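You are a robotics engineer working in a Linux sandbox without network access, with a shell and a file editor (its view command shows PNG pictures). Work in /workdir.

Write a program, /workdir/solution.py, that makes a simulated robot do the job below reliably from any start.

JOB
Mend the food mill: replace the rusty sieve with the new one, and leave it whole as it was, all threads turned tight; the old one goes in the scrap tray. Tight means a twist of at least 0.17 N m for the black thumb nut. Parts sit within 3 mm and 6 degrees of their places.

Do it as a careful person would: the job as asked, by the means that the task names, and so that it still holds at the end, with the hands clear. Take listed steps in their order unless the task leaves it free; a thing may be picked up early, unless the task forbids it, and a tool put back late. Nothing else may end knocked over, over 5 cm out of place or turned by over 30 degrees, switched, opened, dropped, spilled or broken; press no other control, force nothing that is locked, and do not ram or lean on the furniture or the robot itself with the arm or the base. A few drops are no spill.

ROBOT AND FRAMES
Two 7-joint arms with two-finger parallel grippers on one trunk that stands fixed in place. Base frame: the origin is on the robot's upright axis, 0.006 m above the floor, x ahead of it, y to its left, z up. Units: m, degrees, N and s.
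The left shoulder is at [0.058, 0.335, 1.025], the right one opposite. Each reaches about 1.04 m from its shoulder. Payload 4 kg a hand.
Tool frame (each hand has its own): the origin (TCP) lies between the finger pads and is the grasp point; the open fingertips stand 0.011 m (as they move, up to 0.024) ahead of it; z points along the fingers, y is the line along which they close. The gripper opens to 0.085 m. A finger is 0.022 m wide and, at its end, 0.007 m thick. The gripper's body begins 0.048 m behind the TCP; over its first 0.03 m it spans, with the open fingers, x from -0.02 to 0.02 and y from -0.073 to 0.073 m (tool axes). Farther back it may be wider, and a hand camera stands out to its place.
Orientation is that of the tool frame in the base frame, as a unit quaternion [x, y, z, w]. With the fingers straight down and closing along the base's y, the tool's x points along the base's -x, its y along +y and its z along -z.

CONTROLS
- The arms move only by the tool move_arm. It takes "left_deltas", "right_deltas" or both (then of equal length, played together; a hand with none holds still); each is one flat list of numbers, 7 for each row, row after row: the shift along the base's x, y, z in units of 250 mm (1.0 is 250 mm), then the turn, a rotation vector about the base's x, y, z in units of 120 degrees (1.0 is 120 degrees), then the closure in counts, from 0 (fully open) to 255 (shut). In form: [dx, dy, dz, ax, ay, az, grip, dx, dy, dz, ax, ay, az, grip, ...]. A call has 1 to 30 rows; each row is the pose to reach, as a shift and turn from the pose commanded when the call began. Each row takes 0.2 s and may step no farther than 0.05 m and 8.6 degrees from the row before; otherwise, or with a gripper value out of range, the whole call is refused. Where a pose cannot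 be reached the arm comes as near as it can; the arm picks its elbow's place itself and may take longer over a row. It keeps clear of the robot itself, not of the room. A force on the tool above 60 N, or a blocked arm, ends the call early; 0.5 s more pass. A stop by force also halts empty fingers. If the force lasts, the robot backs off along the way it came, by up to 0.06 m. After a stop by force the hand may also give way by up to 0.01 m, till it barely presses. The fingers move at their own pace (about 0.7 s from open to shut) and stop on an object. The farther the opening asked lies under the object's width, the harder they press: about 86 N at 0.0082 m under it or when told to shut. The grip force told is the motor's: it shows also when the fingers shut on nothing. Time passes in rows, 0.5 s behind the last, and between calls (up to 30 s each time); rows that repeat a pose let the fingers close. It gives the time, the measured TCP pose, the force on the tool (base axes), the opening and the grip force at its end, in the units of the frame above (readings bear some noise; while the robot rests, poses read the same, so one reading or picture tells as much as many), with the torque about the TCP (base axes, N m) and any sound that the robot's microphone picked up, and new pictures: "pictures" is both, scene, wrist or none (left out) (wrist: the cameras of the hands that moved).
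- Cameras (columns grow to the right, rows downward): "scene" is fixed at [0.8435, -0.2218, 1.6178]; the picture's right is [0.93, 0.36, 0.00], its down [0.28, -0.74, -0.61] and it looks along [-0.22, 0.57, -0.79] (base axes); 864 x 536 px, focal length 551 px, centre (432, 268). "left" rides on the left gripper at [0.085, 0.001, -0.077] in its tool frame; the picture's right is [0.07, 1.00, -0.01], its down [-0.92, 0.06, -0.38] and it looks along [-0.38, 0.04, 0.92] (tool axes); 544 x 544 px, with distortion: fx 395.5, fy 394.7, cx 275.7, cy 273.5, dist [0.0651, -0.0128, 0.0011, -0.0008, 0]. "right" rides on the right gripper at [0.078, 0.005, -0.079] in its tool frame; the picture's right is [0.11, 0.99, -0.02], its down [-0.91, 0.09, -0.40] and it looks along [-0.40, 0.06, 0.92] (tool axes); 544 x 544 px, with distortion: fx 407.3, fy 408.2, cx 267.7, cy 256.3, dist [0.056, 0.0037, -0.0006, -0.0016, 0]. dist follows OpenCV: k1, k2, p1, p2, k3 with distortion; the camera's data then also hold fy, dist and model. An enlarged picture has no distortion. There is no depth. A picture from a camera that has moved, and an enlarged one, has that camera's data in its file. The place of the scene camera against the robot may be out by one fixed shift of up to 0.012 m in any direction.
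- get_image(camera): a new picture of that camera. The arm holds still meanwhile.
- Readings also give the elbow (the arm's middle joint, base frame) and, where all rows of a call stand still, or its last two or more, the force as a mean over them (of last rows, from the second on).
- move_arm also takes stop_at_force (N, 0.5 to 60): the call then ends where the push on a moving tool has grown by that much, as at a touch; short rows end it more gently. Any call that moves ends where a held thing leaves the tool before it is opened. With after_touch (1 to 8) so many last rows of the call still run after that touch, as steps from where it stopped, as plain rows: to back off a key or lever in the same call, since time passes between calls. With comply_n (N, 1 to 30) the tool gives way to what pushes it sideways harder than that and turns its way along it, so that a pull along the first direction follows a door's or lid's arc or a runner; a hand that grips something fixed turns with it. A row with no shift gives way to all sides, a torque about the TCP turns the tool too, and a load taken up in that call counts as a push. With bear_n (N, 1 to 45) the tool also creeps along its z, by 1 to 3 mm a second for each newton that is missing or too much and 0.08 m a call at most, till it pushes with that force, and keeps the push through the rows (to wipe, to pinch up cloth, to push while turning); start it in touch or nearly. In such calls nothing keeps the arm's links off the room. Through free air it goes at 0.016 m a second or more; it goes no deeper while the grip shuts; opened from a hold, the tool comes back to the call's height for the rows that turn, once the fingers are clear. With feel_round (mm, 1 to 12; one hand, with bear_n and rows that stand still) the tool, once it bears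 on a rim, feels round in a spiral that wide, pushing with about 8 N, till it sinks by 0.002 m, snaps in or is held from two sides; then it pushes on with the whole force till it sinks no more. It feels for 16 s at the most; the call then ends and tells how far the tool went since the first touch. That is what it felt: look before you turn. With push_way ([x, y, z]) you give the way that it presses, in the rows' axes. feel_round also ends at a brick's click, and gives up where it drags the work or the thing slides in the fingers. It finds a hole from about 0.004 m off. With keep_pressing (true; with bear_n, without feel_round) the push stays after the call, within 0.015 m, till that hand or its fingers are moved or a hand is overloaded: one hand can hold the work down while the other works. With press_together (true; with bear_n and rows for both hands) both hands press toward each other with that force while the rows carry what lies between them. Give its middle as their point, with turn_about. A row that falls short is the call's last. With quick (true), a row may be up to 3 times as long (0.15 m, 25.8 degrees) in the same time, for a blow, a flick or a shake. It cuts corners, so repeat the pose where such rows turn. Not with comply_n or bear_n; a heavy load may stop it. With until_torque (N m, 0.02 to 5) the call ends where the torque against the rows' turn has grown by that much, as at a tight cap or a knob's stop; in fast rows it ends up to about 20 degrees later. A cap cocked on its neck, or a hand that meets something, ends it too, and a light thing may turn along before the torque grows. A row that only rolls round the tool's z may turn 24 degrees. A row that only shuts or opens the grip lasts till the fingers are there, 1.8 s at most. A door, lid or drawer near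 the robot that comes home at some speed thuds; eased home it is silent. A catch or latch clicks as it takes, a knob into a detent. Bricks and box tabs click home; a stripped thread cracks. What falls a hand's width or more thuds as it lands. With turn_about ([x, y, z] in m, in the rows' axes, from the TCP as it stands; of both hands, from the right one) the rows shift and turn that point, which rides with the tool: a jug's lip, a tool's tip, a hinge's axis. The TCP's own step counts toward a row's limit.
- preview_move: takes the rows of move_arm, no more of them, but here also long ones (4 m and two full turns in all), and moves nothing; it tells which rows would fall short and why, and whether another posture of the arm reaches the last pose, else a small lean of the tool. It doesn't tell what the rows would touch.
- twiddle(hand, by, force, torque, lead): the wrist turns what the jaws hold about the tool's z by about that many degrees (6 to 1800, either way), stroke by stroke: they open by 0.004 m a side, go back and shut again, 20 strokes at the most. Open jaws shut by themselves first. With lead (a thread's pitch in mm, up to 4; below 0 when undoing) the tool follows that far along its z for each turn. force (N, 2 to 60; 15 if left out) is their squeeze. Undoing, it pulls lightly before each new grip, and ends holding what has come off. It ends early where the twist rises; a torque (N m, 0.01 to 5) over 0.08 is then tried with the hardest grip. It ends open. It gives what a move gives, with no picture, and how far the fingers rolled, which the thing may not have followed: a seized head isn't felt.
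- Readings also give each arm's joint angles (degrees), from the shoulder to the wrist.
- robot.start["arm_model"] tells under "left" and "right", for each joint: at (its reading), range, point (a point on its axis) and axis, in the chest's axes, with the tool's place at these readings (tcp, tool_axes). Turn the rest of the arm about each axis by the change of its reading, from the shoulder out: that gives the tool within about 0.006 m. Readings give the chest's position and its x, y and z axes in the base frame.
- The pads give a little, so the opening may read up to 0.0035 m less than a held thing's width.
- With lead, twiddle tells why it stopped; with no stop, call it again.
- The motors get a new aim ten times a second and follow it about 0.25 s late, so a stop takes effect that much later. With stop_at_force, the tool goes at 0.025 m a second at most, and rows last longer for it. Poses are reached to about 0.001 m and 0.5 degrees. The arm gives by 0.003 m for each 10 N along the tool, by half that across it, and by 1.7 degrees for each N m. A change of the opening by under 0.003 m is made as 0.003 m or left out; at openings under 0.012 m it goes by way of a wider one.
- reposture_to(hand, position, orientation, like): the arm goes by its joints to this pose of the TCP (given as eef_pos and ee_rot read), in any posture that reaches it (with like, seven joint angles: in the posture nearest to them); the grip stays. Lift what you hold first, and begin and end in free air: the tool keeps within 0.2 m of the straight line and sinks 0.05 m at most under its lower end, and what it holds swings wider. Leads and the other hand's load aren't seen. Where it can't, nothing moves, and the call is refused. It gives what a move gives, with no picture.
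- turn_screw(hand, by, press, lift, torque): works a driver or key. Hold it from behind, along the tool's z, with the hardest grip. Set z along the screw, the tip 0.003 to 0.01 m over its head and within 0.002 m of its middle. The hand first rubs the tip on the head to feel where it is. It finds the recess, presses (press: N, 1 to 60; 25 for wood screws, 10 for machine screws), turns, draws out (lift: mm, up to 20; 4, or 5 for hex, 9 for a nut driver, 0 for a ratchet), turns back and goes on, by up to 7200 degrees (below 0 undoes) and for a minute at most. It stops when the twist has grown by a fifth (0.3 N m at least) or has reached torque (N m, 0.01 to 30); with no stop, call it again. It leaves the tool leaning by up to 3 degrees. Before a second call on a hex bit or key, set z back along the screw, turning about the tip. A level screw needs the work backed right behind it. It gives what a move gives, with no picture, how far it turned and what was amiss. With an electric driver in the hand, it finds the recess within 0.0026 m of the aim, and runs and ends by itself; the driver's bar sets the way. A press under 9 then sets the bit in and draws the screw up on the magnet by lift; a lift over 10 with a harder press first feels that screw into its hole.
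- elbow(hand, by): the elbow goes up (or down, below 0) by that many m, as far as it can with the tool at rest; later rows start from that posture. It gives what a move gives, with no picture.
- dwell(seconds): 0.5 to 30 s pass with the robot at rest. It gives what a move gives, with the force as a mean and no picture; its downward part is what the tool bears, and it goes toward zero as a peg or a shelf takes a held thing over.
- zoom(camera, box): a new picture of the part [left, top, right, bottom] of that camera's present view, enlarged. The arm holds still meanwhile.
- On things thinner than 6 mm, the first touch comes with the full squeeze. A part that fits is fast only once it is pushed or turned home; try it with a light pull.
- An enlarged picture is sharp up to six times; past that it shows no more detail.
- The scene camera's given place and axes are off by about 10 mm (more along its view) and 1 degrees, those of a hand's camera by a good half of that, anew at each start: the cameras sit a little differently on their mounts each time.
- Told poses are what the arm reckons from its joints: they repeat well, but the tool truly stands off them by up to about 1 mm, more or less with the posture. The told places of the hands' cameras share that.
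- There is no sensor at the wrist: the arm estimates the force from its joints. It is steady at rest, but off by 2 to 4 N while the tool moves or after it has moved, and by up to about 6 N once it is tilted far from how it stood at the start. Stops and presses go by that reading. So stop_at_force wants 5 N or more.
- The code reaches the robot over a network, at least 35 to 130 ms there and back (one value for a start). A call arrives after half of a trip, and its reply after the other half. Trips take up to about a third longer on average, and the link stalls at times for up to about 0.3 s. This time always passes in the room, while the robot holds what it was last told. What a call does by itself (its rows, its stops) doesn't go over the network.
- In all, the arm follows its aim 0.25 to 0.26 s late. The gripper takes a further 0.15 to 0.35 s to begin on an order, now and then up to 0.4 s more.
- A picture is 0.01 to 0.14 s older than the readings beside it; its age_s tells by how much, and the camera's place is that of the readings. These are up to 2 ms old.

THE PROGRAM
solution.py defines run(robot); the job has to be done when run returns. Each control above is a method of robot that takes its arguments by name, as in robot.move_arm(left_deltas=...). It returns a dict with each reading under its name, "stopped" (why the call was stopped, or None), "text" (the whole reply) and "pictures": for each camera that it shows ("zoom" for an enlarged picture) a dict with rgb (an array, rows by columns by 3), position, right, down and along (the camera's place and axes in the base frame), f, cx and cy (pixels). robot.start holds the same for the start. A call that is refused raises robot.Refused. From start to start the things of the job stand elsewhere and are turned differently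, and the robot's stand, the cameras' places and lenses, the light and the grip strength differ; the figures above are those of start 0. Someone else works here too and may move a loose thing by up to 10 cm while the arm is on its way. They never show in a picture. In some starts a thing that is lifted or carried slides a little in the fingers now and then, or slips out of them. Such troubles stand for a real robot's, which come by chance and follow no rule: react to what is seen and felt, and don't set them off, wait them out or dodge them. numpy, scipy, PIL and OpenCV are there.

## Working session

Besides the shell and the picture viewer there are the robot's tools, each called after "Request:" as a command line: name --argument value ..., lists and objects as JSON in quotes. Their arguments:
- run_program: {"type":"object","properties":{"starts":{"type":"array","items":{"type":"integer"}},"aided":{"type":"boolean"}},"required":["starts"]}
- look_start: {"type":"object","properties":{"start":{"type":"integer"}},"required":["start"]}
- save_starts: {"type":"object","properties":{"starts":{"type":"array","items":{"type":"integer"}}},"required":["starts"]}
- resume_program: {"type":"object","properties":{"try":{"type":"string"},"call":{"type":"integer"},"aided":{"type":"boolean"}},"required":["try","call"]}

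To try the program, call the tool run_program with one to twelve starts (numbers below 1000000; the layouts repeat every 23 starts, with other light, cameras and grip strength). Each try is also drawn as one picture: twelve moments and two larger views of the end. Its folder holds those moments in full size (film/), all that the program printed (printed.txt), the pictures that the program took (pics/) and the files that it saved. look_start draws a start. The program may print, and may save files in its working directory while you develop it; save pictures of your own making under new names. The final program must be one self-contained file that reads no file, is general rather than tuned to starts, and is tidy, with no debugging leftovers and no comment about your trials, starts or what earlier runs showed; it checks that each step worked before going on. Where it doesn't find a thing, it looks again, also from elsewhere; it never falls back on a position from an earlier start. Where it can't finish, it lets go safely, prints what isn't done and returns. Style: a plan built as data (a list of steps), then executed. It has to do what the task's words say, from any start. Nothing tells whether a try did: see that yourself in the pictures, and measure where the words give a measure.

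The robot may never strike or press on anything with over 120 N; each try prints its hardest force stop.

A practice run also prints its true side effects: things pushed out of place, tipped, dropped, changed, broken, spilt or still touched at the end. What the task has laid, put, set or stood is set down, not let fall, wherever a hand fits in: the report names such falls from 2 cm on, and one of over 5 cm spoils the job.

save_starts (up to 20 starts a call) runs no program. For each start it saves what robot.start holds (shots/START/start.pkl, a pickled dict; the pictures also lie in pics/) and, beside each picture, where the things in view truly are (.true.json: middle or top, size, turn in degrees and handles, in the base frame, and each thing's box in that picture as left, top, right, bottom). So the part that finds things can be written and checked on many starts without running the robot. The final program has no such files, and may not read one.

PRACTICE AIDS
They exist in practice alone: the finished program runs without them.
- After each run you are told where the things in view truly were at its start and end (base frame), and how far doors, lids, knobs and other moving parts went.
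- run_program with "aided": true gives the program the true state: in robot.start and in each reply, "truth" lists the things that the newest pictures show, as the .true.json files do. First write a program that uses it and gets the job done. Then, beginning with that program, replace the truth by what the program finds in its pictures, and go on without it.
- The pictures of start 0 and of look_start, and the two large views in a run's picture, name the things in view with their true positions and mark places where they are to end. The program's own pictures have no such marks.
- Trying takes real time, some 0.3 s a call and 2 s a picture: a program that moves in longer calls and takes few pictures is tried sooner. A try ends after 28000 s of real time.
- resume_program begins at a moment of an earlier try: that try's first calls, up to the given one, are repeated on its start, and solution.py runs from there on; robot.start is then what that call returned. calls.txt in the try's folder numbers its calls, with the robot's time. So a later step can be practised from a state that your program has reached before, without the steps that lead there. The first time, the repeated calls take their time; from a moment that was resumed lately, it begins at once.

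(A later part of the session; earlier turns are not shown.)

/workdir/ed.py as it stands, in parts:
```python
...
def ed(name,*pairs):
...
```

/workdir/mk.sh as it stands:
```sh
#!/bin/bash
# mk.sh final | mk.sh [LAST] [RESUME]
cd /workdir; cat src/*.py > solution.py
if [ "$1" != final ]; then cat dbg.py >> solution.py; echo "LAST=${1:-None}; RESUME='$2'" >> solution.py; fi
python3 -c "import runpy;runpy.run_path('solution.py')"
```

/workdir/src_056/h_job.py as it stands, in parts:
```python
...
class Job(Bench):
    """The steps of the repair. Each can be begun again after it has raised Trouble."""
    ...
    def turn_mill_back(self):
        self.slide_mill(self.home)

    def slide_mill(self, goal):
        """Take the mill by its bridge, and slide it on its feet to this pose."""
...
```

```bash
cd /workdir && cat src/f_arm.py src/e_table.py
```

```text
# --------------------------------------------------------------------------------------- arm

UPPER_ARM, FOREARM, HAND, WIDEST = 0.4208, 0.3143, 0.3095, 0.085
GIVE = 0.0003                             # of the arm for each newton along the tool
TWIST_GIVE = 1.7                          # in degrees for each N m
FOLDED, REACH = 0.29, 0.723               # least and greatest distance from shoulder to wrist


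def pointing(heading, lean):
    """The tool's axes with the camera toward the heading, and the fingers leaning that way."""
    return turn(UP * heading) @ turn(-EY * lean) @ np.diag([1.0, -1.0, -1.0])


def leans_near(lean):
    return sorted(range(-10, 65), key=lambda other: abs(other - lean))


def between(start, end, share):
    return start.moved((end.p - start.p) * share, turn_between(start.R, end.R) * share)


def at_level(pose, other):
    return Pose(at_height(pose.p, other.p[2]), pose.R)


def orbit(pose, point, angle, rise=0.0):
    """The pose turned about the upright through the point."""
    return upright(point + UP * rise, angle) * pose.moved(-point)


class Arm:
    """One arm with its gripper and camera.

    `aim` is the pose that it is meant to have; `told` is the same as the rounded rows gave it.
    """

    def __init__(self, robot, side):
        self.robot, self.side, self.reply = robot, side, robot.start
        self.sign = 1 if side == "left" else -1
        self.shoulder = np.array([0.06, 0.33 * self.sign, 1.025])
        self.aim = self.told = self.pose
        self.asked, self.camera_error = self.opening, Pose()
        self.mount = self.pose.inverse() * told_camera(robot.start["pictures"][side])

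    def reading(self, name):
        return np.array(self.reply[f"{self.side}_{name}"], float)

    @property
    def pose(self):
        return Pose(self.reading("eef_pos"), Rotation.from_quat(self.reading("ee_rot")).as_matrix())

    @property
    def opening(self):
        return float(self.reading("width"))

    @property
    def tangled(self):
        """Whether the upper arm or the wrist has rolled over, which leaves no room for turning."""
        return np.abs(self.reading("joint angles")[[2, 4]]).max() > 100

    @property
    def drag(self):
        """How much the tool is held down, by its lag and by the force on it, as a length."""
        return self.aim.p[2] - self.pose.p[2] - GIVE * self.reading("ft_force")[2]

    def pinches(self, width):
        return abs(self.opening - width) < 0.002 and self.reading("grip_force") > 8

    @property
    def hull(self):
        """Points all over the hand, in the tool's frame."""
        return np.vstack([fingers(Pose(), self.opening).surface(), self.mount(ring(0.035, 0.02, 8)),
                          *(ring(0.045, z, 10) for z in (-0.09, -0.13, -0.17, -0.21))])

    def outward(self, point):
        return bearing(point - self.shoulder)

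    def spare_reach(self, tool):
        span = np.linalg.norm(tool.p - HAND * tool.axis - self.shoulder)
        return min(REACH - span, span - FOLDED)

    def settle(self):
        """Take the pose that the arm has come to as its aim."""
        self.aim = self.told = self.pose

    def send(self, poses, **options):
        """Go through the poses, one to a row. True if the arm was not stopped on the way."""
        count = float(np.clip(255 * (1 - self.asked / WIDEST), 0, 255))
        for first in range(0, len(poses), 30):
            rows = []
            for pose in poses[first:first + 30]:
                shift = (pose.p - self.told.p).round(4)
                vector = turn_between(self.told.R, pose.R).round(1)
                rows += [*(shift / 0.25).tolist(), *(vector / 120).tolist(), count]
            self.reply = self.robot.move_arm(**{f"{self.side}_deltas": rows}, **options)
            self.aim, self.told = pose, self.told.moved(shift, vector)
            if "out of reach" in self.reply["text"]:
                self.settle()
                raise Trouble("a place is out of reach")
            if self.reply["stopped"]:
                self.settle()
                return False
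        return True

    def grip(self, opening):
        if opening != self.asked:
            self.asked = opening
            self.send([self.aim])

    def move(self, *legs, pace=0.045):
        """Go through free air; each leg is a list of poses, eased into and out of."""
        poses = [self.aim]
        for leg in legs:
            way = [poses[-1], *leg]
            marks = np.cumsum([0] + [max(np.linalg.norm(b.p - a.p) / pace, 1e-6,
                                         np.linalg.norm(turn_between(a.R, b.R)) / 8.4)
                                     for a, b in zip(way, leg)])
            strides = np.r_[0.4, np.ones(max(0, int(np.ceil(marks[-1] - 0.8)))), 0.4]
            if marks[-1] > 0.002:
                shares = strides.cumsum() / strides.sum()
                for at in np.interp(shares, marks / marks[-1], range(len(way))):
                    i = min(int(at), len(leg) - 1)
                    poses.append(between(way[i], way[i + 1], at - i))
        if not self.send(poses[1:]):
            why = self.reply["stopped"]
            raise (Trouble if "left the tool" in why else Blocked)(why)

    def feel(self, goal, force=8):
        """Creep to the goal or to a touch. Returns how far above the goal the tool stays."""
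        count = int(np.linalg.norm(goal.p - self.aim.p) / 0.003) + 1
        self.send([between(self.aim, goal, (i + 1) / count) for i in range(count)],
                  stop_at_force=force)
        return self.pose.p[2] - goal.p[2]

    def screw(self, point, angle, lead=0.0, pace=12, **options):
        """Turn about the upright through the point, rising by lead for each turn to the left."""
        pace = pace if self.aim.tilt > 179.5 else min(pace, 8)
        angles = np.linspace(0, angle, int(abs(angle) / pace) + 2)[1:]
        return self.send([orbit(self.aim, point, a, lead * a / 360) for a in angles], **options)

    def raise_elbow(self):
        """Bring the elbow back up if it has strayed to one side."""
        if abs(self.reading("joint angles")[2]) > 45:
            with contextlib.suppress(self.robot.Refused):
                self.reply = self.robot.elbow(hand=self.side, by=0.2)
                self.settle()

    def reposture(self, tool):
        """Take the pose with the elbow straight above the line from shoulder to wrist."""
        wrist = tool.p - HAND * tool.axis - self.shoulder
        span, heading = min(np.linalg.norm(wrist), REACH), bearing(wrist)
        elbow = np.arccos((span ** 2 - UPPER_ARM ** 2 - FOREARM ** 2) / (2 * UPPER_ARM * FOREARM))
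        lift = angle_between(wrist, UP) - np.degrees(np.arcsin(FOREARM * np.sin(elbow) / span))
        like = [-self.sign * heading, lift, 0, np.degrees(elbow), 0,
                tool.tilt - lift - np.degrees(elbow), -self.sign * wrap(tool.yaw - heading)]
        try:
            self.reply = self.robot.reposture_to(
                hand=self.side, position=tool.p.tolist(), like=np.array(like).tolist(),
                orientation=Rotation.from_matrix(tool.R).as_quat().tolist())
            self.settle()
        except self.robot.Refused:
            self.move([tool])

    def viewpoint(self, point, distance, lean=22, over=0):
        """A pose in reach that sees the point so many degrees over the picture's middle."""
        for lean in leans_near(lean - over):
            R = pointing(self.outward(point), lean)
            tool = Pose(point - R @ self.mount(turn(EX * over) @ UP * distance), R)
            if self.spare_reach(tool) > 0.01:
                break
        return tool

    def view(self):
        """The whole picture of the hand's camera, taken by zoom as that has no distortion."""
        rows, columns = self.robot.start["pictures"][self.side]["rgb"].shape[:2]
        reply = self.robot.zoom(camera=self.side, box=[0, 0, columns, rows])
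        hand = [fingers(self.pose, self.opening)]
        return View(reply["pictures"]["zoom"], self.camera_error, hand)


# ------------------------------------------------------------------------------------- table

class Table:
    """A map of where the table's top has been seen to be bare."""

    CELL = 0.005

    def __init__(self, middle):
        offsets = steps_within(0.8, self.CELL)
        self.cells = middle + np.dstack([*np.meshgrid(offsets, offsets, indexing="ij"),
                                         np.zeros((len(offsets),) * 2)])
        self.height, self.bare = middle[2], np.zeros(self.cells.shape[:2], bool)

    def update(self, view, seeds=None):
        """Take as bare the smooth, light patches of the picture that lie on known table."""
        slope = np.linalg.norm(np.dstack(view.slopes), axis=2)
        sharp = cv2.morphologyEx(slope, cv2.MORPH_TOPHAT, np.ones((9, 9)))
        pixels, known = view.project(self.cells), self.bare if seeds is None else seeds
        light = np.exp(view.tones).mean(2) - 60
        usual = view.sample(light, pixels[known], 0)
        if not usual.any():
            return
        smooth = (sharp < 0.006 + 2.5 * view.grain) & (light > 0.35 * np.median(usual[usual > 0]))
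        cores, count = ndimage.label(cv2.erode((smooth & ~view.covered).astype(np.uint8), disc(4)))
        labels = view.sample(cv2.dilate(cores.astype(np.int16), disc(5)), pixels, -1)
        seen = labels >= 0
        votes = np.bincount(labels[known & (labels > 0)], minlength=count + 1)
        sizes = np.bincount(labels[seen], minlength=count + 1)
        table = votes > (np.maximum(0.4 * sizes, 20) if seeds is None else votes.max() - 1)
        self.bare[seen] = table[labels[seen]]

    @property
    def occupied(self):
        """The gaps in the bare top, where things lie."""
        top = cv2.morphologyEx(self.bare.astype(np.uint8), cv2.MORPH_CLOSE, disc(30), borderValue=0)
        return (top > 0) & ~self.bare

    def depth(self, region, points):
        """How deep these points lie within a region of the map."""
        index = np.round((points - self.cells[0, 0])[..., :2] / self.CELL).astype(int)
        rows, columns = np.moveaxis(np.clip(index, 0, len(region) - 1), -1, 0)
        return ndimage.distance_transform_edt(region)[rows, columns] * self.CELL

    def margin(self, points):
        """How far the table is bare round these points."""
        return self.depth(self.bare, points)

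    def inland(self, point):
        """How far from the table's edge the mill stands at this point."""
        top = np.vstack([self.cells[self.bare], point + ring(0.1, 0)])
        return -(ConvexHull(top[:, :2]).equations @ (*point[:2], 1)).max()

    def beyond(self, view):
        """The pixels that are far from any bare part of the table."""
        pixels = np.dstack(np.indices(view.rgb.shape[:2])[::-1])
        return self.depth(~self.bare, view.on_level(pixels, self.height)) > 0.05
```

```bash
cd /workdir && awk '$1>=190 && $1<=215' runs/056_start177/log.txt | grep -v "view" | cut -c1-150 | head -50; grep -h -A14 "TROUBLE" runs/056_start178/log.txt | grep -v view | cut -c1-150
```

```text
190 448     move 14 l p(649.2 548.4 840.1) e(-0.5 -1.0 0.1) r0.2 F[-1, 0, 2] Tz-0.14 w22.3 g0 j[-29, 41, -13, 97, 31, 16, -27]
191 448   seen bowl (656.7 552.3 728.3) yaw 39.9 tilt 0.0 size 0.977 share 0.96
191 448   seen rusty sieve (656.4 552.3 747.8) yaw 106.5 tilt 0.0 size 0.977 share 0.85
192 451     move 3 l p(649.2 549.0 804.2) e(-0.2 -0.7 0.2) r0.1 F[0, 1, 1] Tz-0.01 w22.3 g0 j[-26, 45, -9, 98, 32, 11, -29]
193 453     feel 9 l p(649.5 548.5 780.0) e(0.1 -1.2 0.0) r0.2 F[0, 0, 2] Tz-0.10 w22.3 g0 j[-24, 47, -6, 99, 32, 8, -30]
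194 454     grip 1 l p(649.5 548.6 780.4) e(0.1 -1.1 0.4) r0.2 F[0, 0, 2] Tz-0.12 w11.5 g37 j[-24, 47, -6, 99, 32, 8, -30]
194 454   held rusty sieve (-5.6 -1.0 27.3) [ 0.468 -0.    -0.884]
195 457     !! move_arm stopped in row 9 (left hand): the held thing left the tool; the commanded pose is now the measured one
195 457     move 28 l p(682.2 498.9 870.1) e(0.0 0.0 0.0) r0.0 F[0, 0, 1] Tz-0.02 w0.0 g29 j[-24, 40, -14, 93, 29, 21, -26]
195 457 TROUBLE stopped in row 9 (left hand): the held thing left the tool; the commanded pose is now the measured one
196 458     grip 1 l p(681.9 499.1 870.3) e(-0.3 0.2 0.2) r0.2 F[0, -1, 0] Tz0.01 w10.9 g0 j[-24, 40, -15, 93, 29, 21, -26]
197 459     move 4 l p(681.9 498.7 900.3) e(-0.3 -0.2 0.2) r0.3 F[-1, 0, 1] Tz-0.23 w10.9 g0 j[-26, 38, -17, 92, 27, 25, -24]
197 459 STEP 8 put the rusty sieve in the scrap tray real 879 mem 304
198 461     grip 1 l p(681.9 498.6 900.5) e(-0.3 -0.3 0.4) r0.3 F[-1, 0, 1] Tz-0.20 w85.3 g0 j[-26, 38, -17, 92, 27, 25, -24]
199 465     move 10 l p(856.5 157.5 944.4) e(0.5 0.2 0.9) r0.2 F[0, -1, 0] Tz-0.04 w85.3 g0 j[6, 62, -25, 32, 26, 63, -9]
200 465   seen scrap tray (947.4 149.7 728.1) yaw 49.6 tilt 0.0 size 0.934 share 0.92
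201 468     grip 1 l p(856.3 156.9 944.0) e(0.3 -0.4 0.5) r0.2 F[0, 0, 1] Tz-0.04 w22.9 g0 j[7, 62, -25, 32, 26, 63, -9]
202 469     grip 1 l p(856.4 156.9 944.0) e(0.4 -0.4 0.5) r0.3 F[0, 0, 1] Tz-0.06 w85.3 g0 j[7, 62, -25, 32, 26, 63, -9]
203 473     move 11 l p(656.8 473.9 1069.7) e(1.4 -0.5 -0.8) r0.4 F[1, 1, 0] Tz-0.02 w85.3 g0 j[-28, 29, -24, 71, 16, 61, -12]
204 473   seen rusty sieve (656.9 553.1 748.4) yaw -0.0 tilt 2.3 size 0.977 share 0.71
205 476     grip 1 l p(655.9 473.8 1070.4) e(0.5 -0.6 -0.1) r0.2 F[0, 0, 1] Tz-0.10 w23.2 g0 j[-28, 28, -24, 71, 16, 61, -12]
206 480     move 9 l p(650.8 550.3 840.6) e(0.3 -0.4 -0.2) r0.2 F[0, -1, 1] Tz0.03 w23.2 g0 j[-28, 41, -11, 97, 26, 16, -22]
207 480   seen rusty sieve (657.5 552.5 749.3) yaw 0.0 tilt 1.1 size 0.977 share 0.80
208 482     move 2 l p(651.7 549.7 806.3) e(0.9 -0.1 0.7) r0.2 F[-1, -1, 2] Tz0.03 w23.2 g0 j[-26, 44, -8, 98, 26, 11, -24]
209 485     feel 9 l p(651.0 549.4 781.5) e(0.2 -0.4 -0.1) r0.2 F[-1, 0, 1] Tz-0.10 w23.2 g0 j[-24, 47, -5, 98, 26, 7, -24]
210 486     grip 1 l p(651.0 549.5 781.7) e(0.2 -0.3 0.1) r0.2 F[-1, 0, 1] Tz-0.11 w11.5 g37 j[-24, 47, -5, 98, 26, 7, -24]
210 486   held rusty sieve (-6.0 -0.5 26.8) [ 0.482  0.012 -0.876]
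211 493     move 28 l p(906.9 157.4 828.8) e(-0.2 -0.4 -0.2) r0.3 F[0, -1, 1] Tz0.00 w11.5 g37 j[5, 69, -22, 41, 28, 37, -12]
212 493   seen rusty sieve (917.3 154.9 796.7) yaw -32.1 tilt 7.0 size 0.977 share 0.67
212 493   held rusty sieve (-7.1 -0.1 27.2) [ 0.474  0.003 -0.88 ]
212 493   seen scrap tray (947.2 149.4 728.1) yaw 49.6 tilt 0.0 size 0.934 share 0.83
213 496     move 7 l p(937.6 151.3 778.7) e(0.7 -0.2 0.4) r0.3 F[-1, 0, 1] Tz-0.12 w11.5 g36 j[7, 80, -22, 25, 27, 42, -8]
214 497     feel 3 l p(937.0 151.1 770.4) e(0.1 -0.4 0.1) r0.3 F[-1, 1, 1] Tz-0.11 w11.5 g37 j[7, 81, -22, 25, 27, 41, -8]
215 498     grip 1 l p(937.0 151.1 770.5) e(0.1 -0.4 0.2) r0.3 F[-1, 0, 1] Tz-0.08 w22.3 g0 j[7, 81, -22, 25, 27, 41, -8]
104 242 TROUBLE stopped in row 10 (right hand): the held thing left the tool; the commanded pose is now the measured one
105 243     grip 1 r p(728.2 -231.9 854.4) e(0.0 0.0 -0.3) r0.1 F[0, 1, -2] Tz0.04 w31.1 g0 j[-1, 64, -32, 41, 29, 80, 31]
106 245     move 4 r p(728.7 -231.8 885.2) e(0.5 0.1 0.5) r0.2 F[1, -1, -1] Tz-0.11 w31.1 g0 j[0, 62, -32, 38, 28, 84, 32]
106 245 STEP 4 take off the first thumb nut real 517 mem 304
107 246     grip 1 r p(728.5 -231.6 885.1) e(0.3 0.3 0.4) r0.1 F[1, -1, -1] Tz-0.10 w35.9 g0 j[0, 62, -32, 38, 28, 84, 32]
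108 247     grip 1 r p(728.5 -231.7 885.2) e(0.3 0.2 0.5) r0.1 F[1, -1, -1] Tz-0.10 w85.1 g0 j[0, 62, -32, 38, 28, 84, 32]
109 250     move 7 r p(709.1 -254.4 1053.1) e(-0.5 -0.3 -0.0) r0.2 F[0, 0, -1] Tz-0.09 w85.1 g0 j[-9, 35, -29, 64, 21, 62, -11]
110 250   seen thumb nut (755.4 -187.2 737.3) yaw -0.0 tilt 180.0 size 0.991 share 0.56
111 257     grip 1 r p(709.2 -254.2 1053.0) e(-0.4 -0.1 -0.1) r0.2 F[0, 0, -1] Tz-0.10 w36.6 g0 j[-9, 36, -29, 64, 21, 62, -10]
112 260     move 10 r p(742.1 -187.5 773.7) e(-0.5 -0.3 0.2) r0.3 F[0, 1, 0] Tz0.15 w36.6 g0 j[44, 65, 40, 106, 6, -32, -48]
113 260   seen thumb nut (755.1 -186.5 717.5) yaw -0.5 tilt 0.0 size 0.991 share 0.62
114 266     move 10 r p(755.0 -186.0 774.4) e(-0.1 0.5 -0.2) r0.2 F[-2, 1, 0] Tz0.05 w36.6 g0 j[10, 73, -9, 29, 9, 78, -14]
115 267     move 2 r p(755.1 -186.9 768.1) e(-0.0 -0.4 -0.5) r0.1 F[-1, 1, -2] Tz0.10 w36.6 g0 j[10, 74, -9, 29, 9, 78, -14]
```

```bash
cd /workdir && cat src/a_geom.py src/b_models.py
```

```text
"""Mend the food mill: swap its rusty sieve for the new one and screw it together again.

The crank is a tight push fit on the paddle's shaft and holds the bridge captive, so these
three are lifted out and put back as one unit, called the works below. Things are found by
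fitting the edges of simple models to the pictures of the hand's camera.
"""
import contextlib
import dataclasses
import functools
import itertools

import cv2
import numpy as np
from scipy import ndimage
from scipy.optimize import least_squares
from scipy.spatial import ConvexHull, cKDTree
from scipy.spatial.transform import Rotation

EX, EY, UP = np.eye(3)


class Trouble(Exception):
    """A step did not work out."""


class Blocked(Trouble):
    """The arm has run into something."""


# ---------------------------------------------------------------------------------- geometry

def unit(v):
    return v / np.maximum(np.linalg.norm(v, axis=-1, keepdims=True), 1e-12)


def wrap(angle, period=360.0):
    return (angle + period / 2) % period - period / 2


def bearing(v):
    return np.degrees(np.arctan2(v[1], v[0]))


def toward(angle):
    return np.array([np.cos(np.radians(angle)), np.sin(np.radians(angle)), 0.0])


def at_height(point, z):
    return np.array([point[0], point[1], z])


def apart(a, b):
    """Distance as seen from above."""
    return np.linalg.norm(np.asarray(a)[..., :2] - np.asarray(b)[..., :2], axis=-1)


def turn(vector):
    return Rotation.from_rotvec(vector, degrees=True).as_matrix()


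def turn_between(start, end):
    return Rotation.from_matrix(end @ start.T).as_rotvec(degrees=True)


def angle_between(a, b):
    return np.degrees(np.arccos(np.clip(unit(a) @ unit(b), -1, 1)))


def swing(a, b):
    """The least turn that takes direction a to direction b."""
    return turn(unit(np.cross(a, b)) * angle_between(a, b))


class Pose:
    """A place p and axes R (as columns); calling it maps local points outward."""

    def __init__(self, p=(0, 0, 0), R=np.eye(3)):
        self.p, self.R = np.array(p, float), np.array(R, float)

    def __call__(self, points):
        return np.asarray(points) @ self.R.T + self.p

    def __mul__(self, other):
        return Pose(self(other.p), self.R @ other.R)

    def inverse(self):
        return Pose(-self.R.T @ self.p, self.R.T)

    def moved(self, shift=(0, 0, 0), vector=None):
        return Pose(self.p + shift, self.R if vector is None else turn(vector) @ self.R)

    @property
    def axis(self):
        return self.R[:, 2]

    @property
    def yaw(self):
        return bearing(self.R[:, 0])

    @property
    def tilt(self):
        return angle_between(self.axis, UP)


def upright(point, yaw=0.0):
    return Pose(point, turn(UP * yaw))


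# ------------------------------------------------------------------------------------ shapes

def ring(radius, z, sides=36, x=0.0, y=0.0):
    a = np.arange(sides) * 2 * np.pi / sides
    return np.c_[x + radius * np.cos(a), y + radius * np.sin(a), np.full(sides, z)]


class Shape:
    """Points along the edges of a body, with the normals of the two faces that meet there."""

    def __init__(self, edges, spacing, planes=None, corners=None):
        rows = []
        for a, b, one, other, sharp in edges:
            count = max(1, round(np.linalg.norm(b - a) / spacing))
            for t in (np.arange(count) + 0.5) / count:
                rows.append(np.r_[a + t * (b - a), unit(b - a), one, other, sharp])
        rows = np.array(rows).reshape(-1, 13)
        self.points, self.tangents, self.one, self.other = np.split(rows[:, :12], 4, axis=1)
        self.sharp = rows[:, 12] > 0
        self.planes, self.corners = planes, corners

    def surface(self):
        points = np.vstack(np.linspace(self.corners, self.corners.mean(0), 10))
        return points[np.unique(np.round(points / 0.01), axis=0, return_index=True)[1]]

    def facing(self, eye):
        """Which points lie on the outline or on a crease turned to the eye."""
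        ray = eye - self.points
        one, other = (ray * self.one).sum(1) > 0, (ray * self.other).sum(1) > 0
        return (one ^ other) | (one & self.sharp)

    def hides(self, points, eye):
        if self.planes is None:
            return np.zeros(len(points), bool)
        normals, offsets = self.planes[:, :3], self.planes[:, 3] + 0.0001
        here, there = points @ normals.T + offsets, eye @ normals.T + offsets
        crossing = here / np.where(here == there, 1e-12, here - there)
        enter = np.where(here > there, crossing, 0).max(1)
        leave = np.where(here < there, crossing, 1).min(1)
        return np.maximum(enter, 0) < leave


def solid(points, spacing=0.002, drawn=True):
    """The convex body round these points; one that is not drawn only hides others."""
    hull = ConvexHull(points)
    edges = []
    for i, neighbours in enumerate(hull.neighbors if drawn else []):
        for k, j in enumerate(neighbours):
            one, other = hull.equations[i, :3], hull.equations[j, :3]
            if i < j and one @ other < 0.99999:
                a, b = hull.points[np.delete(hull.simplices[i], k)]
                edges.append((a, b, one, other, one @ other < 0.93))
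    planes = np.unique(hull.equations.round(6) + 0.0, axis=0)
    return Shape(edges, spacing, planes, hull.points[hull.vertices])


def lathe(profile, sides=36, x=0.0, y=0.0, **options):
    return solid(np.vstack([ring(r, z, sides, x, y) for r, z in profile]), **options)


def block(xs, ys, zs, **options):
    return solid(np.array(list(itertools.product(xs, ys, zs))), **options)


def loops(*polygons, spacing=0.004):
    """Closed lines that show from every side."""
    return Shape([(a, b, UP, -UP, True) for points in polygons
                  for a, b in zip(points, np.roll(points, -1, axis=0))], spacing,
                 corners=np.vstack(polygons))


class Funnel(Shape):
    """The wall of a bowl, which hides what is behind it."""

    def __init__(self, bottom, top):
        super().__init__([], 1, corners=np.vstack([ring(*bottom), ring(*top)]))
        self.bottom, self.top = bottom, top

    def hides(self, points, eye):
        inside = []
        for z in (np.maximum(points[:, 2], self.bottom[1]), self.top[1]):
            along = (z - points[:, 2]) / (eye[2] - points[:, 2])
            where = points + along[:, None] * (eye - points)
            wall = np.interp(z, (self.bottom[1], self.top[1]), (self.bottom[0], self.top[0]))
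            inside.append(np.hypot(where[:, 0], where[:, 1]) < wall)
        return (inside[0] != inside[1]) & (points[:, 2] < self.top[1] - 0.001)


class Body:
    """Shapes at a pose, enlarged by a factor."""

    def __init__(self, shapes, pose, size=1.0):
        self.shapes, self.pose, self.size = shapes, pose, size

    def outward(self, points):
        return self.pose(np.asarray(points) * self.size)

    def inward(self, points):
        return (points - self.pose.p) @ self.pose.R / self.size

    def hides(self, points, eye):
        points, eye = self.inward(points), self.inward(eye)
        return np.any([shape.hides(points, eye) for shape in self.shapes], axis=0)

    def surface(self):
        """Points all over the body, about a centimetre apart."""
        return self.outward(np.vstack([shape.surface for shape in self.shapes]))

    def edges(self, eye, others):
        """Local points and tangents of the edges that show from the eye."""
        facing = [(s, s.facing(self.inward(eye))) for s in self.shapes]
        points = np.vstack([s.points[keep] for s, keep in facing])
        tangents = np.vstack([s.tangents[keep] for s, keep in facing])
        hidden = np.any([other.hides(self.outward(points), eye) for other in others], axis=0)
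        return points[~hidden], tangents[~hidden]


# ------------------------------------------------------------------------------------ models

def line(a, b, count=12):
    return np.linspace(a, b, count)


def rounded_square(half, radius, z):
    angles = [quarter + a for quarter in range(0, 360, 90) for a in (0, 30, 60, 90)]
    return np.array([toward(i // 4 * 90 + 45) * (half - radius) * 2 ** 0.5 + toward(a) * radius
                     + UP * z for i, a in enumerate(angles)])


@dataclasses.dataclass(eq=False)
class Kind:
    """What a sort of thing looks like and where it is held, at a size of one."""
    shapes: list
    period: float            # the turn after which it looks the same; 0 if it is round
    marks: dict              # colour: points that show it
    foot: float = 0.0        # height of its underside over its origin
    grip: float = 0.0        # height to which the fingertips come down
    width: float = 0.0       # between the pads
    sure: float = 0.5        # the share of its edges that proves it in a wide search
    room: tuple = ((0.0, 0.07),)     # discs (offset to the left, radius) that it needs when put by
    farthest: float = 0.76           # from the shoulder, when put by
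    falls: tuple = ()                # poses other than upright in which it may come to lie


# The bowl, bridge and crank share an origin: on the table under the axis of the whole mill.
RIM, SIEVE_SEAT, NUT_SEAT, STUD_OUT, STUD_TOP = 0.08, 0.02, 0.0905, 0.105, 0.1003
PITCH, THREAD = 0.001, 0.0065            # the thread may be a third longer or shorter
HANDLE, HANDLE_WIDTH = np.array([-0.18, 0, 0.086]), 0.024


def ear(side):
    """The tab that carries a stud; no edge shows where it joins the bowl's rim."""
    return [block((-0.0126, 0.0126), (side * 0.093, side * 0.1184), (0.077, RIM)),
            block((-0.013, 0.013), (side * 0.091, side * 0.095), (0.07, RIM + 0.0005), drawn=False)]


BOWL = Kind(
    [loops(ring(0.088, RIM, 96), ring(0.094, RIM, 96)), Funnel((0.055, 0.02), (0.088, RIM)),
     *ear(1), *ear(-1),
     block((-0.21, -0.119), (-0.012, 0.012), (0.072, 0.098), drawn=False),
     block((-0.12, -0.096), (-0.01, 0.01), (0.074, 0.08), drawn=False),
     *(lathe([(0.008, 0), (0.008, 0.04)], 8, *toward(a)[:2] * 0.1, drawn=False)
       for a in (60, 180, 300))],
    360, {"red": line((-0.2, 0, 0.087), (-0.128, 0, 0.083))}, sure=0.45)
STUD = Kind([lathe([(0.003, RIM), (0.003, 0.0993), (0.0022, STUD_TOP)], 20, spacing=0.001)], 0, {})
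BRIDGE = Kind(
    [block((-0.0108, 0.0108), (-0.1192, 0.1192), (RIM, 0.09), spacing=0.003),
     loops(*(ring(0.0045, 0.09, 24, y=side * STUD_OUT) for side in (1, -1)))],
    180, {"blue": np.vstack([line((0, side * 0.03, 0.088), (0, side * 0.088, 0.088), 8)
                             for side in (1, -1)])}, foot=0.022, grip=0.077, width=0.0216,
    falls=(Pose(UP * -0.024), Pose(UP * 0.015),
           *(Pose(UP * 0.02, turn(EY * roll)) * Pose(UP * -0.085) for roll in (105, -105))))
CRANK = Kind(
    [lathe([(0.012, 0.092), (0.012, 0.112), (0.01, 0.114)]),
     lathe([(0.006, 0.095), (0.0115, 0.103), (0.0115, 0.1275), (0.006, 0.1336)], x=0.06),
     block((0, 0.066), (-0.0066, 0.0066), (0.092, 0.095)),
     lathe([(0.048, 0.023), (0.048, 0.045)], 16, drawn=False),
     lathe([(0.014, 0.023), (0.014, 0.055), (0.009, 0.079)], 12, drawn=False)],
    360, {"glossy red": line((0.06, 0, 0.11), (0.06, 0, 0.13), 4)},
    foot=0.022, grip=0.0955, width=0.024, room=((-0.11, 0.035), (0.0, 0.085), (0.11, 0.035)))
NUT = Kind(
    [lathe([(0.013, 0), (0.013, 0.018), (0.011, 0.02)], 10, spacing=0.0015),
     loops(ring(0.0041, 0, 32))],
    36, {"any": np.array([UP * 0.01])}, grip=0.0035, width=0.0255, farthest=0.69, sure=0.45,
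    falls=(Pose(UP * 0.02, turn(EX * 180)),
           *(Pose((-0.01, 0, 0.013), turn(EY * 90) @ turn(UP * roll)) for roll in (0, 12, 24))))
SIEVE = Kind(
    [lathe([(0.0522, 0), (0.0522, 0.002)], 72, spacing=0.004),
     lathe([(0.006, 0.002), (0.006, 0.022), (0.0042, 0.0235)], 24)],
    0, {"dotted": np.vstack([ring(0.025, 0.002, 8), ring(0.045, 0.002, 18)]),
        "bare": ring(0.06, 0, 18)},
    grip=0.006, width=0.012, sure=0.62,
    falls=(Pose(UP * SIEVE_SEAT), Pose(UP * 0.016, turn(EX * 16))))
RUSTY_SIEVE = dataclasses.replace(SIEVE, marks={"rust": SIEVE.marks["dotted"]})
TRAY_WIDTH, TRAY_RIM, TRAY_FLOOR = 0.155, 0.022, 0.004
TRAY = Kind([loops(rounded_square(TRAY_WIDTH / 2, 0.012, TRAY_RIM))], 90,
            {"green": ring(0.06, TRAY_FLOOR, 12)})
HELPING_HAND = Kind(
    [*(lathe([(radius, z), (radius, z + 0.03)], 12, drawn=False)
       for z, radius in zip(np.arange(-0.01, -0.3, -0.03), [0.03, 0.05] + [0.07] * 8)),
     lathe([(0.045, -0.11), (0.045, -0.06)], 12, x=0.085, drawn=False)], 360, {})


class Thing(Body):
    """A part of the job; its pose is None till it has been seen."""

    def __init__(self, name, kind, pose=None, size=1.0):
        super().__init__(kind.shapes, pose, size)
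        self.name, self.kind = name, kind
        self.visible = self.share = 0.0
        self.astray = False      # it has fallen, or is not where it was left

    def at(self, pose, size=None):
        return Thing(self.name, self.kind, pose, size or self.size)

    @property
    def middle(self):
        return self.outward(UP * self.kind.grip)

    @property
    def period(self):
        """The turn about the upright after which it looks the same."""
        return self.kind.period if abs(self.pose.axis[2]) > 0.99 else 360


def fingertip(opening):
    """How far the fingertips stand ahead of the TCP."""
    return np.interp(opening, (0, 0.025, 0.05, 0.07, 0.085), (0.0242, 0.0237, 0.021, 0.016, 0.011))


def fingers(tool, opening):
    """Both fingers with their links, a little stouter than they are."""
    tip, shapes = fingertip(opening), []
    for side in (1, -1):
        for levels in ([(0.0125, 0.009, 0.001), (0.0125, 0.015, -0.011), (0.0125, 0.017, -0.04)],
                       [(0.015, 0.017, -0.038), (0.02, 0.035, -0.048), (0.02, 0.04, -0.075)]):
            shapes.append(solid(np.array([
                (x, side * (opening / 2 + y), tip + z) for half, thick, z in levels
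                for x in (-half, half) for y in (-0.0005, thick)]), drawn=False))
    return Body(shapes, tool)
```

```bash
cd /workdir && cat src/c_view.py src/d_find.py
```

```text
# ---------------------------------------------------------------------------------- pictures

def disc(radius):
    return cv2.getStructuringElement(cv2.MORPH_ELLIPSE, (2 * radius + 1,) * 2)


def told_camera(picture):
    axes = np.array([picture["right"], picture["down"], picture["along"]], float).T
    return Pose(picture["position"], Rotation.from_matrix(axes).as_matrix())


class View:
    """An undistorted picture; `error` is the camera's true pose relative to its told one."""

    def __init__(self, picture, error=Pose(), hand=()):
        self.rgb, self.f = picture["rgb"], picture["f"]
        self.centre = np.array([picture["cx"], picture["cy"]]) - 0.5
        self.told, self.error, self.hand = told_camera(picture), error, list(hand)

    @property
    def camera(self):
        return self.told * self.error

    def tones(self):
        """Colours on a scale that gives dark and bright edges a like strength."""
        return np.log(cv2.GaussianBlur(self.rgb.astype(np.float32), (0, 0), 0.8) + 60)

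    def detail(self):
        """The brightness without its soft shading."""
        return (self.tones - cv2.GaussianBlur(self.tones, (0, 0), 3)).mean(2)

    def slopes(self):
        return [cv2.Scharr(self.tones, -1, dx, 1 - dx, scale=1 / 32) for dx in (1, 0)]

    def grain(self):
        return max(0.002, float(np.median(np.linalg.norm(np.dstack(self.slopes), axis=2))))

    @functools.lru_cache(maxsize=4)
    def edge_maps(self, blur):
        """For each of twelve directions, how well an edge across it shows near each pixel."""
        gx, gy = self.slopes
        xx, xy, yy = (gx * gx).sum(2), (gx * gy).sum(2), (gy * gy).sum(2)
        strength = np.sqrt(np.hypot(xx - yy, 2 * xy))
        direction = np.arctan2(2 * xy, xx - yy) / 2
        crest = (strength / (cv2.dilate(strength, np.ones((3, 3))) + 1e-6)) ** 2
        worth = crest * strength ** 2 / (strength ** 2 + (6 * self.grain) ** 2)
        maps = [worth * np.cos(direction - np.float32(k * np.pi / 12)) ** 16 for k in range(12)]
        return np.array([cv2.GaussianBlur(cv2.dilate(m, disc(blur)), (0, 0), 0.4 + blur / 2)
                         for m in maps], np.float16)

    def colours(self):
        """For each colour that marks a thing, how well each pixel shows it."""
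        red, green, blue = np.log(np.exp(self.tones) - 50).transpose(2, 0, 1)
        greener = np.minimum(green - red - np.median(green - red), green - blue + 0.1)
        ramps = {"red": (red - green, 0.55, 0.85), "blue": (blue - red, -0.1, 0.25),
                 "green": (greener, 0.14, 0.3),
                 "rust": (np.minimum(2 * (red - green), red - blue), 0.6, 1.0),
                 "dotted": (self.edge_maps(2).max(0) * (red - blue < 0.6), 0.3, 0.7)}
        maps = {name: np.clip((value - low) / (high - low), 0, 1)
                for name, (value, low, high) in ramps.items()}
        return {**maps, "any": np.ones_like(red),
                "bare": (1 - maps["dotted"]) * (1 - maps["green"]),
                "glossy red": np.maximum(maps["red"], ndimage.binary_fill_holes(maps["red"] > 0.5))}

    def mask(self, bodies):
        """The pixels that these bodies cover."""
        mask = np.zeros(self.rgb.shape[:2], np.uint8)
        for body in bodies:
            for shape in body.shapes:
                pixels = np.clip(self.project(body.outward(shape.corners)), -2e4, 2e4)
                cv2.fillConvexPoly(mask, cv2.convexHull(pixels.astype(np.int32)), 1)
        return mask > 0

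    def covered(self):
        return self.mask(self.hand)

    def cover(self, bodies):
        """Leave out from now on what these bodies hide."""
        self.covered = self.covered | self.mask(bodies)

    def sample(self, maps, pixels, unseen, *layer):
        """The values of a map at these pixels, and `unseen` where the picture does not tell."""
        u, v = (np.clip(pixels[..., k] + 0.5, 0, self.rgb.shape[1 - k] - 1).astype(int)
                for k in (0, 1))
        return np.where(self.within(pixels) & ~self.covered[v, u], maps[(*layer, v, u)], unseen)

    def means(self, maps, points, shifts, unseen, *layer):
        """For each shift of the points, the mean of a map where they show."""
        return np.concatenate([
            self.sample(maps, self.project(points + batch[:, None]), unseen, *layer).mean(1, float)
            for batch in np.array_split(shifts, len(shifts) // 1000 + 1)])

    def project(self, points, camera=None):
        camera = camera or self.camera
        local = (points - camera.p) @ camera.R
        return self.centre + self.f * local[..., :2] / np.maximum(local[..., 2:], 1e-3)

    def ray(self, pixels):
        flat = (np.asarray(pixels, float) - self.centre) / self.f
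        return unit(np.concatenate([flat, np.ones_like(flat[..., :1])], -1) @ self.camera.R.T)

    def on_level(self, pixels, z):
        ray, eye = self.ray(pixels), self.camera.p
        return eye + ray * (z - eye[2]) / np.minimum(ray[..., 2:], -1e-3)

    def within(self, pixels, margin=2):
        u, v, (rows, columns) = pixels[..., 0], pixels[..., 1], self.rgb.shape[:2]
        return (u >= margin) & (v >= margin) & (u < columns - 1 - margin) & (v < rows - 1 - margin)

    def normals(self, points, tangents, camera=None):
        ahead = self.project(points + 0.0002 * tangents, camera)
        along = unit(ahead - self.project(points, camera))
        return np.stack([along[..., 1], -along[..., 0]], axis=-1)

    def crossings(self, pixels, normals, span):
        """Offsets and worths of the edges met along each normal, within span pixels."""
        steps = np.arange(-span - 0.5, span + 0.75, 0.5)
        grid = (pixels[:, None] + steps[:, None] * normals[:, None]).astype(np.float32)
        gx, gy = (cv2.remap(g, grid, None, cv2.INTER_CUBIC) for g in self.slopes)
        light = np.exp(cv2.remap(self.tones, grid, None, cv2.INTER_CUBIC))
        nx, ny = normals[:, None, :1], normals[:, None, 1:]
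        across = np.linalg.norm(gx * nx + gy * ny, axis=2)[:, 1:-1]
        aslant = np.linalg.norm(gx * ny - gy * nx, axis=2)[:, 1:-1]
        linear = np.linalg.norm((gx * nx + gy * ny) * light, axis=2)
        before, here, after = linear[:, :-2], linear[:, 1:-1], linear[:, 2:]
        peak = ((here > before) & (here >= after) & (across > 2.5 * self.grain)
                & (aslant < 0.3 * across + self.grain))
        bend = np.minimum(before - 2 * here + after, -1e-9)
        offsets = steps[1:-1] + np.clip(0.25 * (before - after) / bend, -0.25, 0.25)
        return offsets, peak * across / (across + 10 * self.grain)


def fit(views, build, spreads, spans=(6, 3, 2), behind=(), calibrate=False):
    """Move the bodies that build(x) gives till their edges lie on those of the pictures.

    x starts at zero and is expected to stay within about `spreads`. With calibrate, its last
    six values correct the camera's pose. Returns x and, for each body, how many of its edge
    points should show and the share of them that the pictures confirm.
    """
    spreads = np.array(spreads, float)

    def state(x):
        change = Pose().moved(x[-6:-3], x[-3:]) if calibrate else Pose()
        return build(x), [view.camera * change for view in views]

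    def match(x, span):
        bodies, cameras = state(x)
        matches = []
        for (i, view), (j, body) in itertools.product(enumerate(views), enumerate(bodies)):
            local, tangents = body.edges(cameras[i].p, [*bodies, *behind, *view.hand])
            pixels = view.project(body.outward(local), cameras[i])
            keep = view.within(pixels, 3)
            if keep.any():
                local, pixels, tangents = local[keep], pixels[keep], tangents[keep]
                normals = view.normals(body.outward(local), tangents @ body.pose.R.T, cameras[i])
                offsets, worths = view.crossings(pixels, normals, span)
                matches.append((i, j, local, pixels, normals, offsets, worths))
        return matches

    def travel(x, matches):
        bodies, cameras = state(x)
        return np.concatenate([
            ((views[i].project(bodies[j].outward(local), cameras[i]) - pixels) * normals).sum(1)
            for i, j, local, pixels, normals, _, _ in matches])

    x = np.zeros(len(spreads))
    for span in spans:
        matches = match(x, span)
        if not matches:
            break
        offsets, worths = (np.vstack([m[k] for m in matches]) for k in (5, 6))
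        rates = np.array([travel(x + 0.01 * step, matches) for step in np.diag(spreads)]).T / 0.01
        rows, change = np.arange(len(offsets)), np.zeros(len(x))
        for width in span * np.array([0.7, 0.6, 0.5, 0.4, 0.35, 0.3]):
            weights = worths * np.exp(-0.5 * ((offsets - (rates @ change)[:, None]) / width) ** 2)
            best = weights.argmax(1)
            weighted = rates.T * weights[rows, best] * 0.15 / width ** 2
            change = np.linalg.solve(weighted @ rates + np.eye(len(x)),
                                     weighted @ offsets[rows, best] - x / spreads)
        x = x + change * spreads
    confirmed, visible = np.zeros((2, len(build(x))))
    for _, j, _, _, _, offsets, worths in match(x, 2):
        confirmed[j] += ((worths > 0) & (np.abs(offsets) < 1.1)).any(1).sum()
        visible[j] += len(offsets)
    return x, visible, confirmed / np.maximum(visible, 12)


# --------------------------------------------------------------------------- locating things

def steps_within(span, step):
    count = int(np.ceil(span / step))
    return np.linspace(-span, span, 2 * count + 1)


def regrouped(things, pivot, shift=(0, 0, 0), vector=(0, 0, 0), growth=0.0):
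    """The things turned and enlarged about the pivot as one, then shifted."""
    R = turn(vector)
    return [thing.at(Pose(pivot + shift + R @ (thing.pose.p - pivot) * (1 + growth),
                          R @ thing.pose.R), thing.size * (1 + growth)) for thing in things]


def outline(things, eye, behind=()):
    """Points and tangents of the edges that show from the eye."""
    edges = [thing.edges(eye, [*things, *behind]) for thing in things]
    return (np.vstack([thing.outward(points) for thing, (points, _) in zip(things, edges)]),
            np.vstack([tangents @ thing.pose.R.T for thing, (_, tangents) in zip(things, edges)]))


def centre_of(thing):
    return thing.outward(thing.shapes[0].points.mean(0))


def colour_match(view, things, shifts=np.zeros((1, 3))):
    """How well the marks of the things show their colours, for each shift."""
    matches = [view.means(view.colours[colour], thing.outward(points), shifts, 0.3)
               for thing in things for colour, points in thing.kind.marks.items()]
    return np.prod(np.array(matches) + 0.02, axis=0) ** (1 / len(matches)) if matches else 1.0


def search(view, things, radius, twist=0.0, growth=0.0, behind=(), axis=UP, count=1):
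    """Try a group of things on a grid of shifts across the axis, turns about it and sizes.

    Returns the likeliest groups, each narrowed down on ever finer grids.
    """
    pivot, eye = centre_of(things[0]), view.camera.p
    extent = np.linalg.norm(outline(things, eye)[0] - pivot, axis=1).max()
    pixel = np.linalg.norm(pivot - eye) / view.f
    step = max(1.5 * pixel, min(radius / 5, extent / 5, 0.009) / (1 if twist else 2.5))
    across = np.linalg.svd([axis])[2][1:]
    grid = np.array(list(itertools.product(steps_within(radius, step), repeat=2)))
    shifts = grid[np.hypot(*grid.T) <= radius + step / 2] @ across
    angles = steps_within(twist, np.degrees(step / extent))
    factors = steps_within(growth, step / extent)
    maps = view.edge_maps(int(np.ceil(0.6 * step / pixel)))
    scores = np.zeros((len(angles), len(factors), len(shifts)))
    for rows, angle in zip(scores, angles):
        group = regrouped(things, pivot, vector=axis * angle)
        points, tangents = outline(group, eye, behind if radius < 0.03 else ())
        if len(points):
            few = np.linspace(0, len(points) - 1, 40 + 30 * len(things)).astype(int)
            layers = np.round(bearing(view.normals(points[few], tangents[few]).T) / 15) % 12
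            for row, factor in zip(rows, factors):
                grown = points[few] + (points[few] - pivot) * factor
                row[:] = view.means(maps, grown, shifts, 0.2, layers.astype(int))
            rows *= 0.1 + colour_match(view, group, shifts)
    found = []
    for _ in range(count):
        a, f, s = np.unravel_index(scores.argmax(), scores.shape)
        group = regrouped(things, pivot, shifts[s], axis * angles[a], factors[f])
        if step > 2.5 * pixel:
            slack = 2 * step / extent
            group, = search(view, group, 2 * step, min(twist, np.degrees(slack)),
                            min(growth, 1.5 * slack), behind, axis)
        found.append(group)
        scores[..., np.linalg.norm(shifts - shifts[s], axis=1) < extent / 2] = 0
    return found


def freedom(shift=0.0, rise=0.0, tilt=0.0, twist=0.0, growth=0.0):
    """By about how much a fit may change a thing's pose and size."""
    return np.array([shift, shift, rise, tilt, tilt, twist, growth])


def refine(views, things, together, each=None, behind=(), calibrate=False, spans=(4, 2, 2)):
    """Fit things that may move as one group and, within it, each by itself.

    Returns them at their new poses, each with the share of its edges that was confirmed.
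    """
    spreads = np.array([together, *(each or [freedom()] * len(things))])
    free, pivot = spreads > 0, centre_of(things[0])

    def build(x):
        values = np.zeros(spreads.shape)
        values[free] = x[:free.sum()]
        whole, *own = values
        parts = [regrouped([thing], centre_of(thing), v[:3], v[3:6], v[6])[0]
                 for thing, v in zip(things, own)]
        return regrouped(parts, pivot, whole[:3], whole[3:6], whole[6])

    camera = [0.005] * 3 + [0.5] * 3 if calibrate else []
    x, counts, shares = fit(views, build, [*spreads[free], *camera], spans, behind, calibrate)
    for view in views if calibrate else ():
        view.error = view.error * Pose().moved(x[-6:-3], x[-3:])
    fitted = build(x)
    for thing, count, share in zip(fitted, counts, shares):
        thing.visible, thing.share = count, share
    return fitted


def credit(things):
    return np.average([thing.share for thing in things],
                      weights=[thing.visible + 1e-6 for thing in things])


def locate(view, things, radius, twist=0.0, growth=0.0, behind=(), each=None, loose=False):
    """The group of things as it stands within radius of where it is expected, or None.

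    Only if it is loose may it also be tilted or at another height.
    """
    together = freedom(0.003, 0.008 * loose, 6 * loose, 3 * (twist > 0), 0.02 * (growth > 0))
    near = radius < 0.05
    groups = search(view, things, radius, twist, growth, behind, count=1 if near else 3)
    pivot = centre_of(groups[0][0])
    if growth:
        groups += [regrouped(groups[0], pivot, growth=by) for by in (-0.06, -0.03, 0.03, 0.06)]
    beside = [regrouped(groups[0], pivot, by) for by in (*ring(0.005, 0, 6), *ring(0.01, 0, 12))]
    best, least = None, min(things[0].kind.sure, 0.5 if near else 1.0)
    for starts in ([things] * near + groups, beside * (radius > 0.01)):
        for group in starts:
            if colour_match(view, group) > (0.2 if near else 0.42):
                group = refine([view], group, together, each, behind)
                if credit(group) > least:
                    best, least = group, credit(group) + 0.02
        if best:
            break
    return best


def locate_held(view, things, tool):
    """The group of things in the fingers, where it may have slid or turned between the pads."""
    def guesses():
        yield things
        yield from search(view, things, 0.012, 25, axis=tool.R[:, 1])
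        for angle, x, z in itertools.product((0, 14, -14), (0, 0.006, -0.006), (0.006, -0.006, 0)):
            yield regrouped(things, tool(UP * 0.016), tool.R @ (x, 0, z), tool.R[:, 1] * angle)

    twist = 2 * (things[0].kind.period > 0)
    play = [freedom(0.0002, 0.0005, 0, 3) * (thing.kind is BRIDGE) for thing in things]
    best = refine([view], things, freedom(0.0007, 0.0002, 0.5, twist), play, spans=(6, 3, 2))
    for count, guess in enumerate(guesses()):
        if credit(best) > (0.62 if count else 0.7):
            break
        slid = refine([view], guess, freedom(0.002, 0.003, 3, 2 * twist), play, spans=(16, 8, 4, 2))
        if credit(slid) > max(0.52, credit(best) + 0.05):
            best = slid
    return best


def locate_works(view, crank, bridges, radius, behind):
    """Crank and bridge as they lie after a fall, or None: the crank may have spun and tipped.

    `bridges` gives the ways in which the bridge may lie.
    """
    together, each = freedom(0.003, 0.008, 6, 3), [freedom(), freedom(0.001, 0.001, 4, 5)]
    groups = []
    for bridge in bridges:
        (bar,), = search(view, [bridge], radius, 90)
        for roll, spin in itertools.product(range(-32, 33, 8), range(0, 360, 10)):
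            rolled, = regrouped([bar], centre_of(bar), vector=bar.pose.R[:, 1] * roll)
            spun = crank.at(rolled.pose * Pose(R=turn(UP * spin)))
            if colour_match(view, [spun]) > 0.7 and colour_match(view, [rolled]) > 0.3:
                groups.append(refine([view], [spun, rolled], together, each, behind,
                                     spans=(8, 4, 2, 2)))
    return max((group for group in groups if credit(group) > 0.6), key=credit, default=None)


def locate_tray(view, tray, radius):
    """The green square within radius of where the tray is expected, or None."""
    green = (view.colours["green"] > 0.5).astype(np.uint8)
    green = cv2.morphologyEx(green, cv2.MORPH_OPEN, disc(1)) & ~view.covered
    squares = []
    for patch in cv2.findContours(green, cv2.RETR_EXTERNAL, cv2.CHAIN_APPROX_SIMPLE)[0]:
        rim = view.on_level(patch[:, 0], tray.pose.p[2] + TRAY_RIM)[:, :2].astype(np.float32)
        middle, sides, yaw = cv2.minAreaRect(rim)
        if max(0.11, 0.88 * max(sides)) < min(sides) < 0.19 and apart(middle, tray.pose.p) < radius:
            seen = tray.at(upright(at_height(middle, tray.pose.p[2]), yaw), min(sides) / TRAY_WIDTH)
            if cv2.contourArea(cv2.convexHull(rim)) > 0.8 * np.prod(sides):
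                squares += refine([view], [seen], freedom(0.002, twist=2, growth=0.02))
    return max(([seen] for seen in squares if seen.share > 0.6), key=credit, default=None)


def has_stayed(before, after, points):
    """Whether what shows at these points has kept its place rather than gone with the camera."""
    samples = np.array([view.sample(view.detail, camera.project(points), np.nan)
                        for view, camera in ((before, before), (after, after), (after, before))])
    _, stayed, followed = np.corrcoef(samples[:, ~np.isnan(samples).any(0)])[0]
    return stayed > followed


def calibrate(views, pixels, group, keys):
    """Find how the hand's camera truly sits, and where the group of things then stands.

    `pixels` tells for each view where it shows the points `keys` of the group's first thing.
    """
    pivot = centre_of(group[0])
    spreads = np.r_[freedom(0.03, 0.03, 0, 5, 0.1), [0.006] * 3, [0.6] * 3]

    def state(x):
        x = x * spreads
        return regrouped(group, pivot, x[:3], x[3:6], x[6]), Pose().moved(x[7:10], x[10:])

    def misfit(x):
        things, error = state(x)
        return np.r_[x, np.ravel([view.project(things[0].outward(keys), view.told * error)
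                                  for view in views]) - np.ravel(pixels)]

    things, error = state(least_squares(misfit, np.zeros(len(spreads))).x)
    for view in views:
        view.error = error
    return things
```

```bash
cd /workdir && cat ed.py && python3 - <<'E'
from ed import ed
ed('h_', '''    def turn_mill_back(self):
        self.slide_mill(self.home)
''', '''    def turn_mill_back(self):
        if self.home and self.bridge in self.mill and not self.load:
            self.slide_mill(self.home)
''', 'WIND_UP = [Job.empty_hand, Job.release_handle, Job.stand_clear]', 'WIND_UP = [Job.empty_hand, Job.release_handle, Job.turn_mill_back, Job.stand_clear]')
E
./mk.sh None && diff -r src src_056
```

```text
import glob
def ed(name,*pairs):
    f=glob.glob(f'/workdir/src/{name}*.py')[0] if not name.endswith('.py') else name;s=open(f).read()
    for a,b in zip(pairs[::2],pairs[1::2]):
        if isinstance(a,tuple):
            i=s.index(a[0]);j=s.index(a[1],i+1) if a[1] else len(s);s=s[:i]+b+s[j:]
        else:
            assert s.count(a)==1,(s.count(a),a);s=s.replace(a,b)
    open(f,'w').write(s)
diff -r src/h_job.py src_056/h_job.py
138,139c138
<         if self.home and self.bridge in self.mill and not self.load:
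<             self.slide_mill(self.home)
---
>         self.slide_mill(self.home)
465c464
< WIND_UP = [Job.empty_hand, Job.release_handle, Job.turn_mill_back, Job.stand_clear]
---
> WIND_UP = [Job.empty_hand, Job.release_handle, Job.stand_clear]
```

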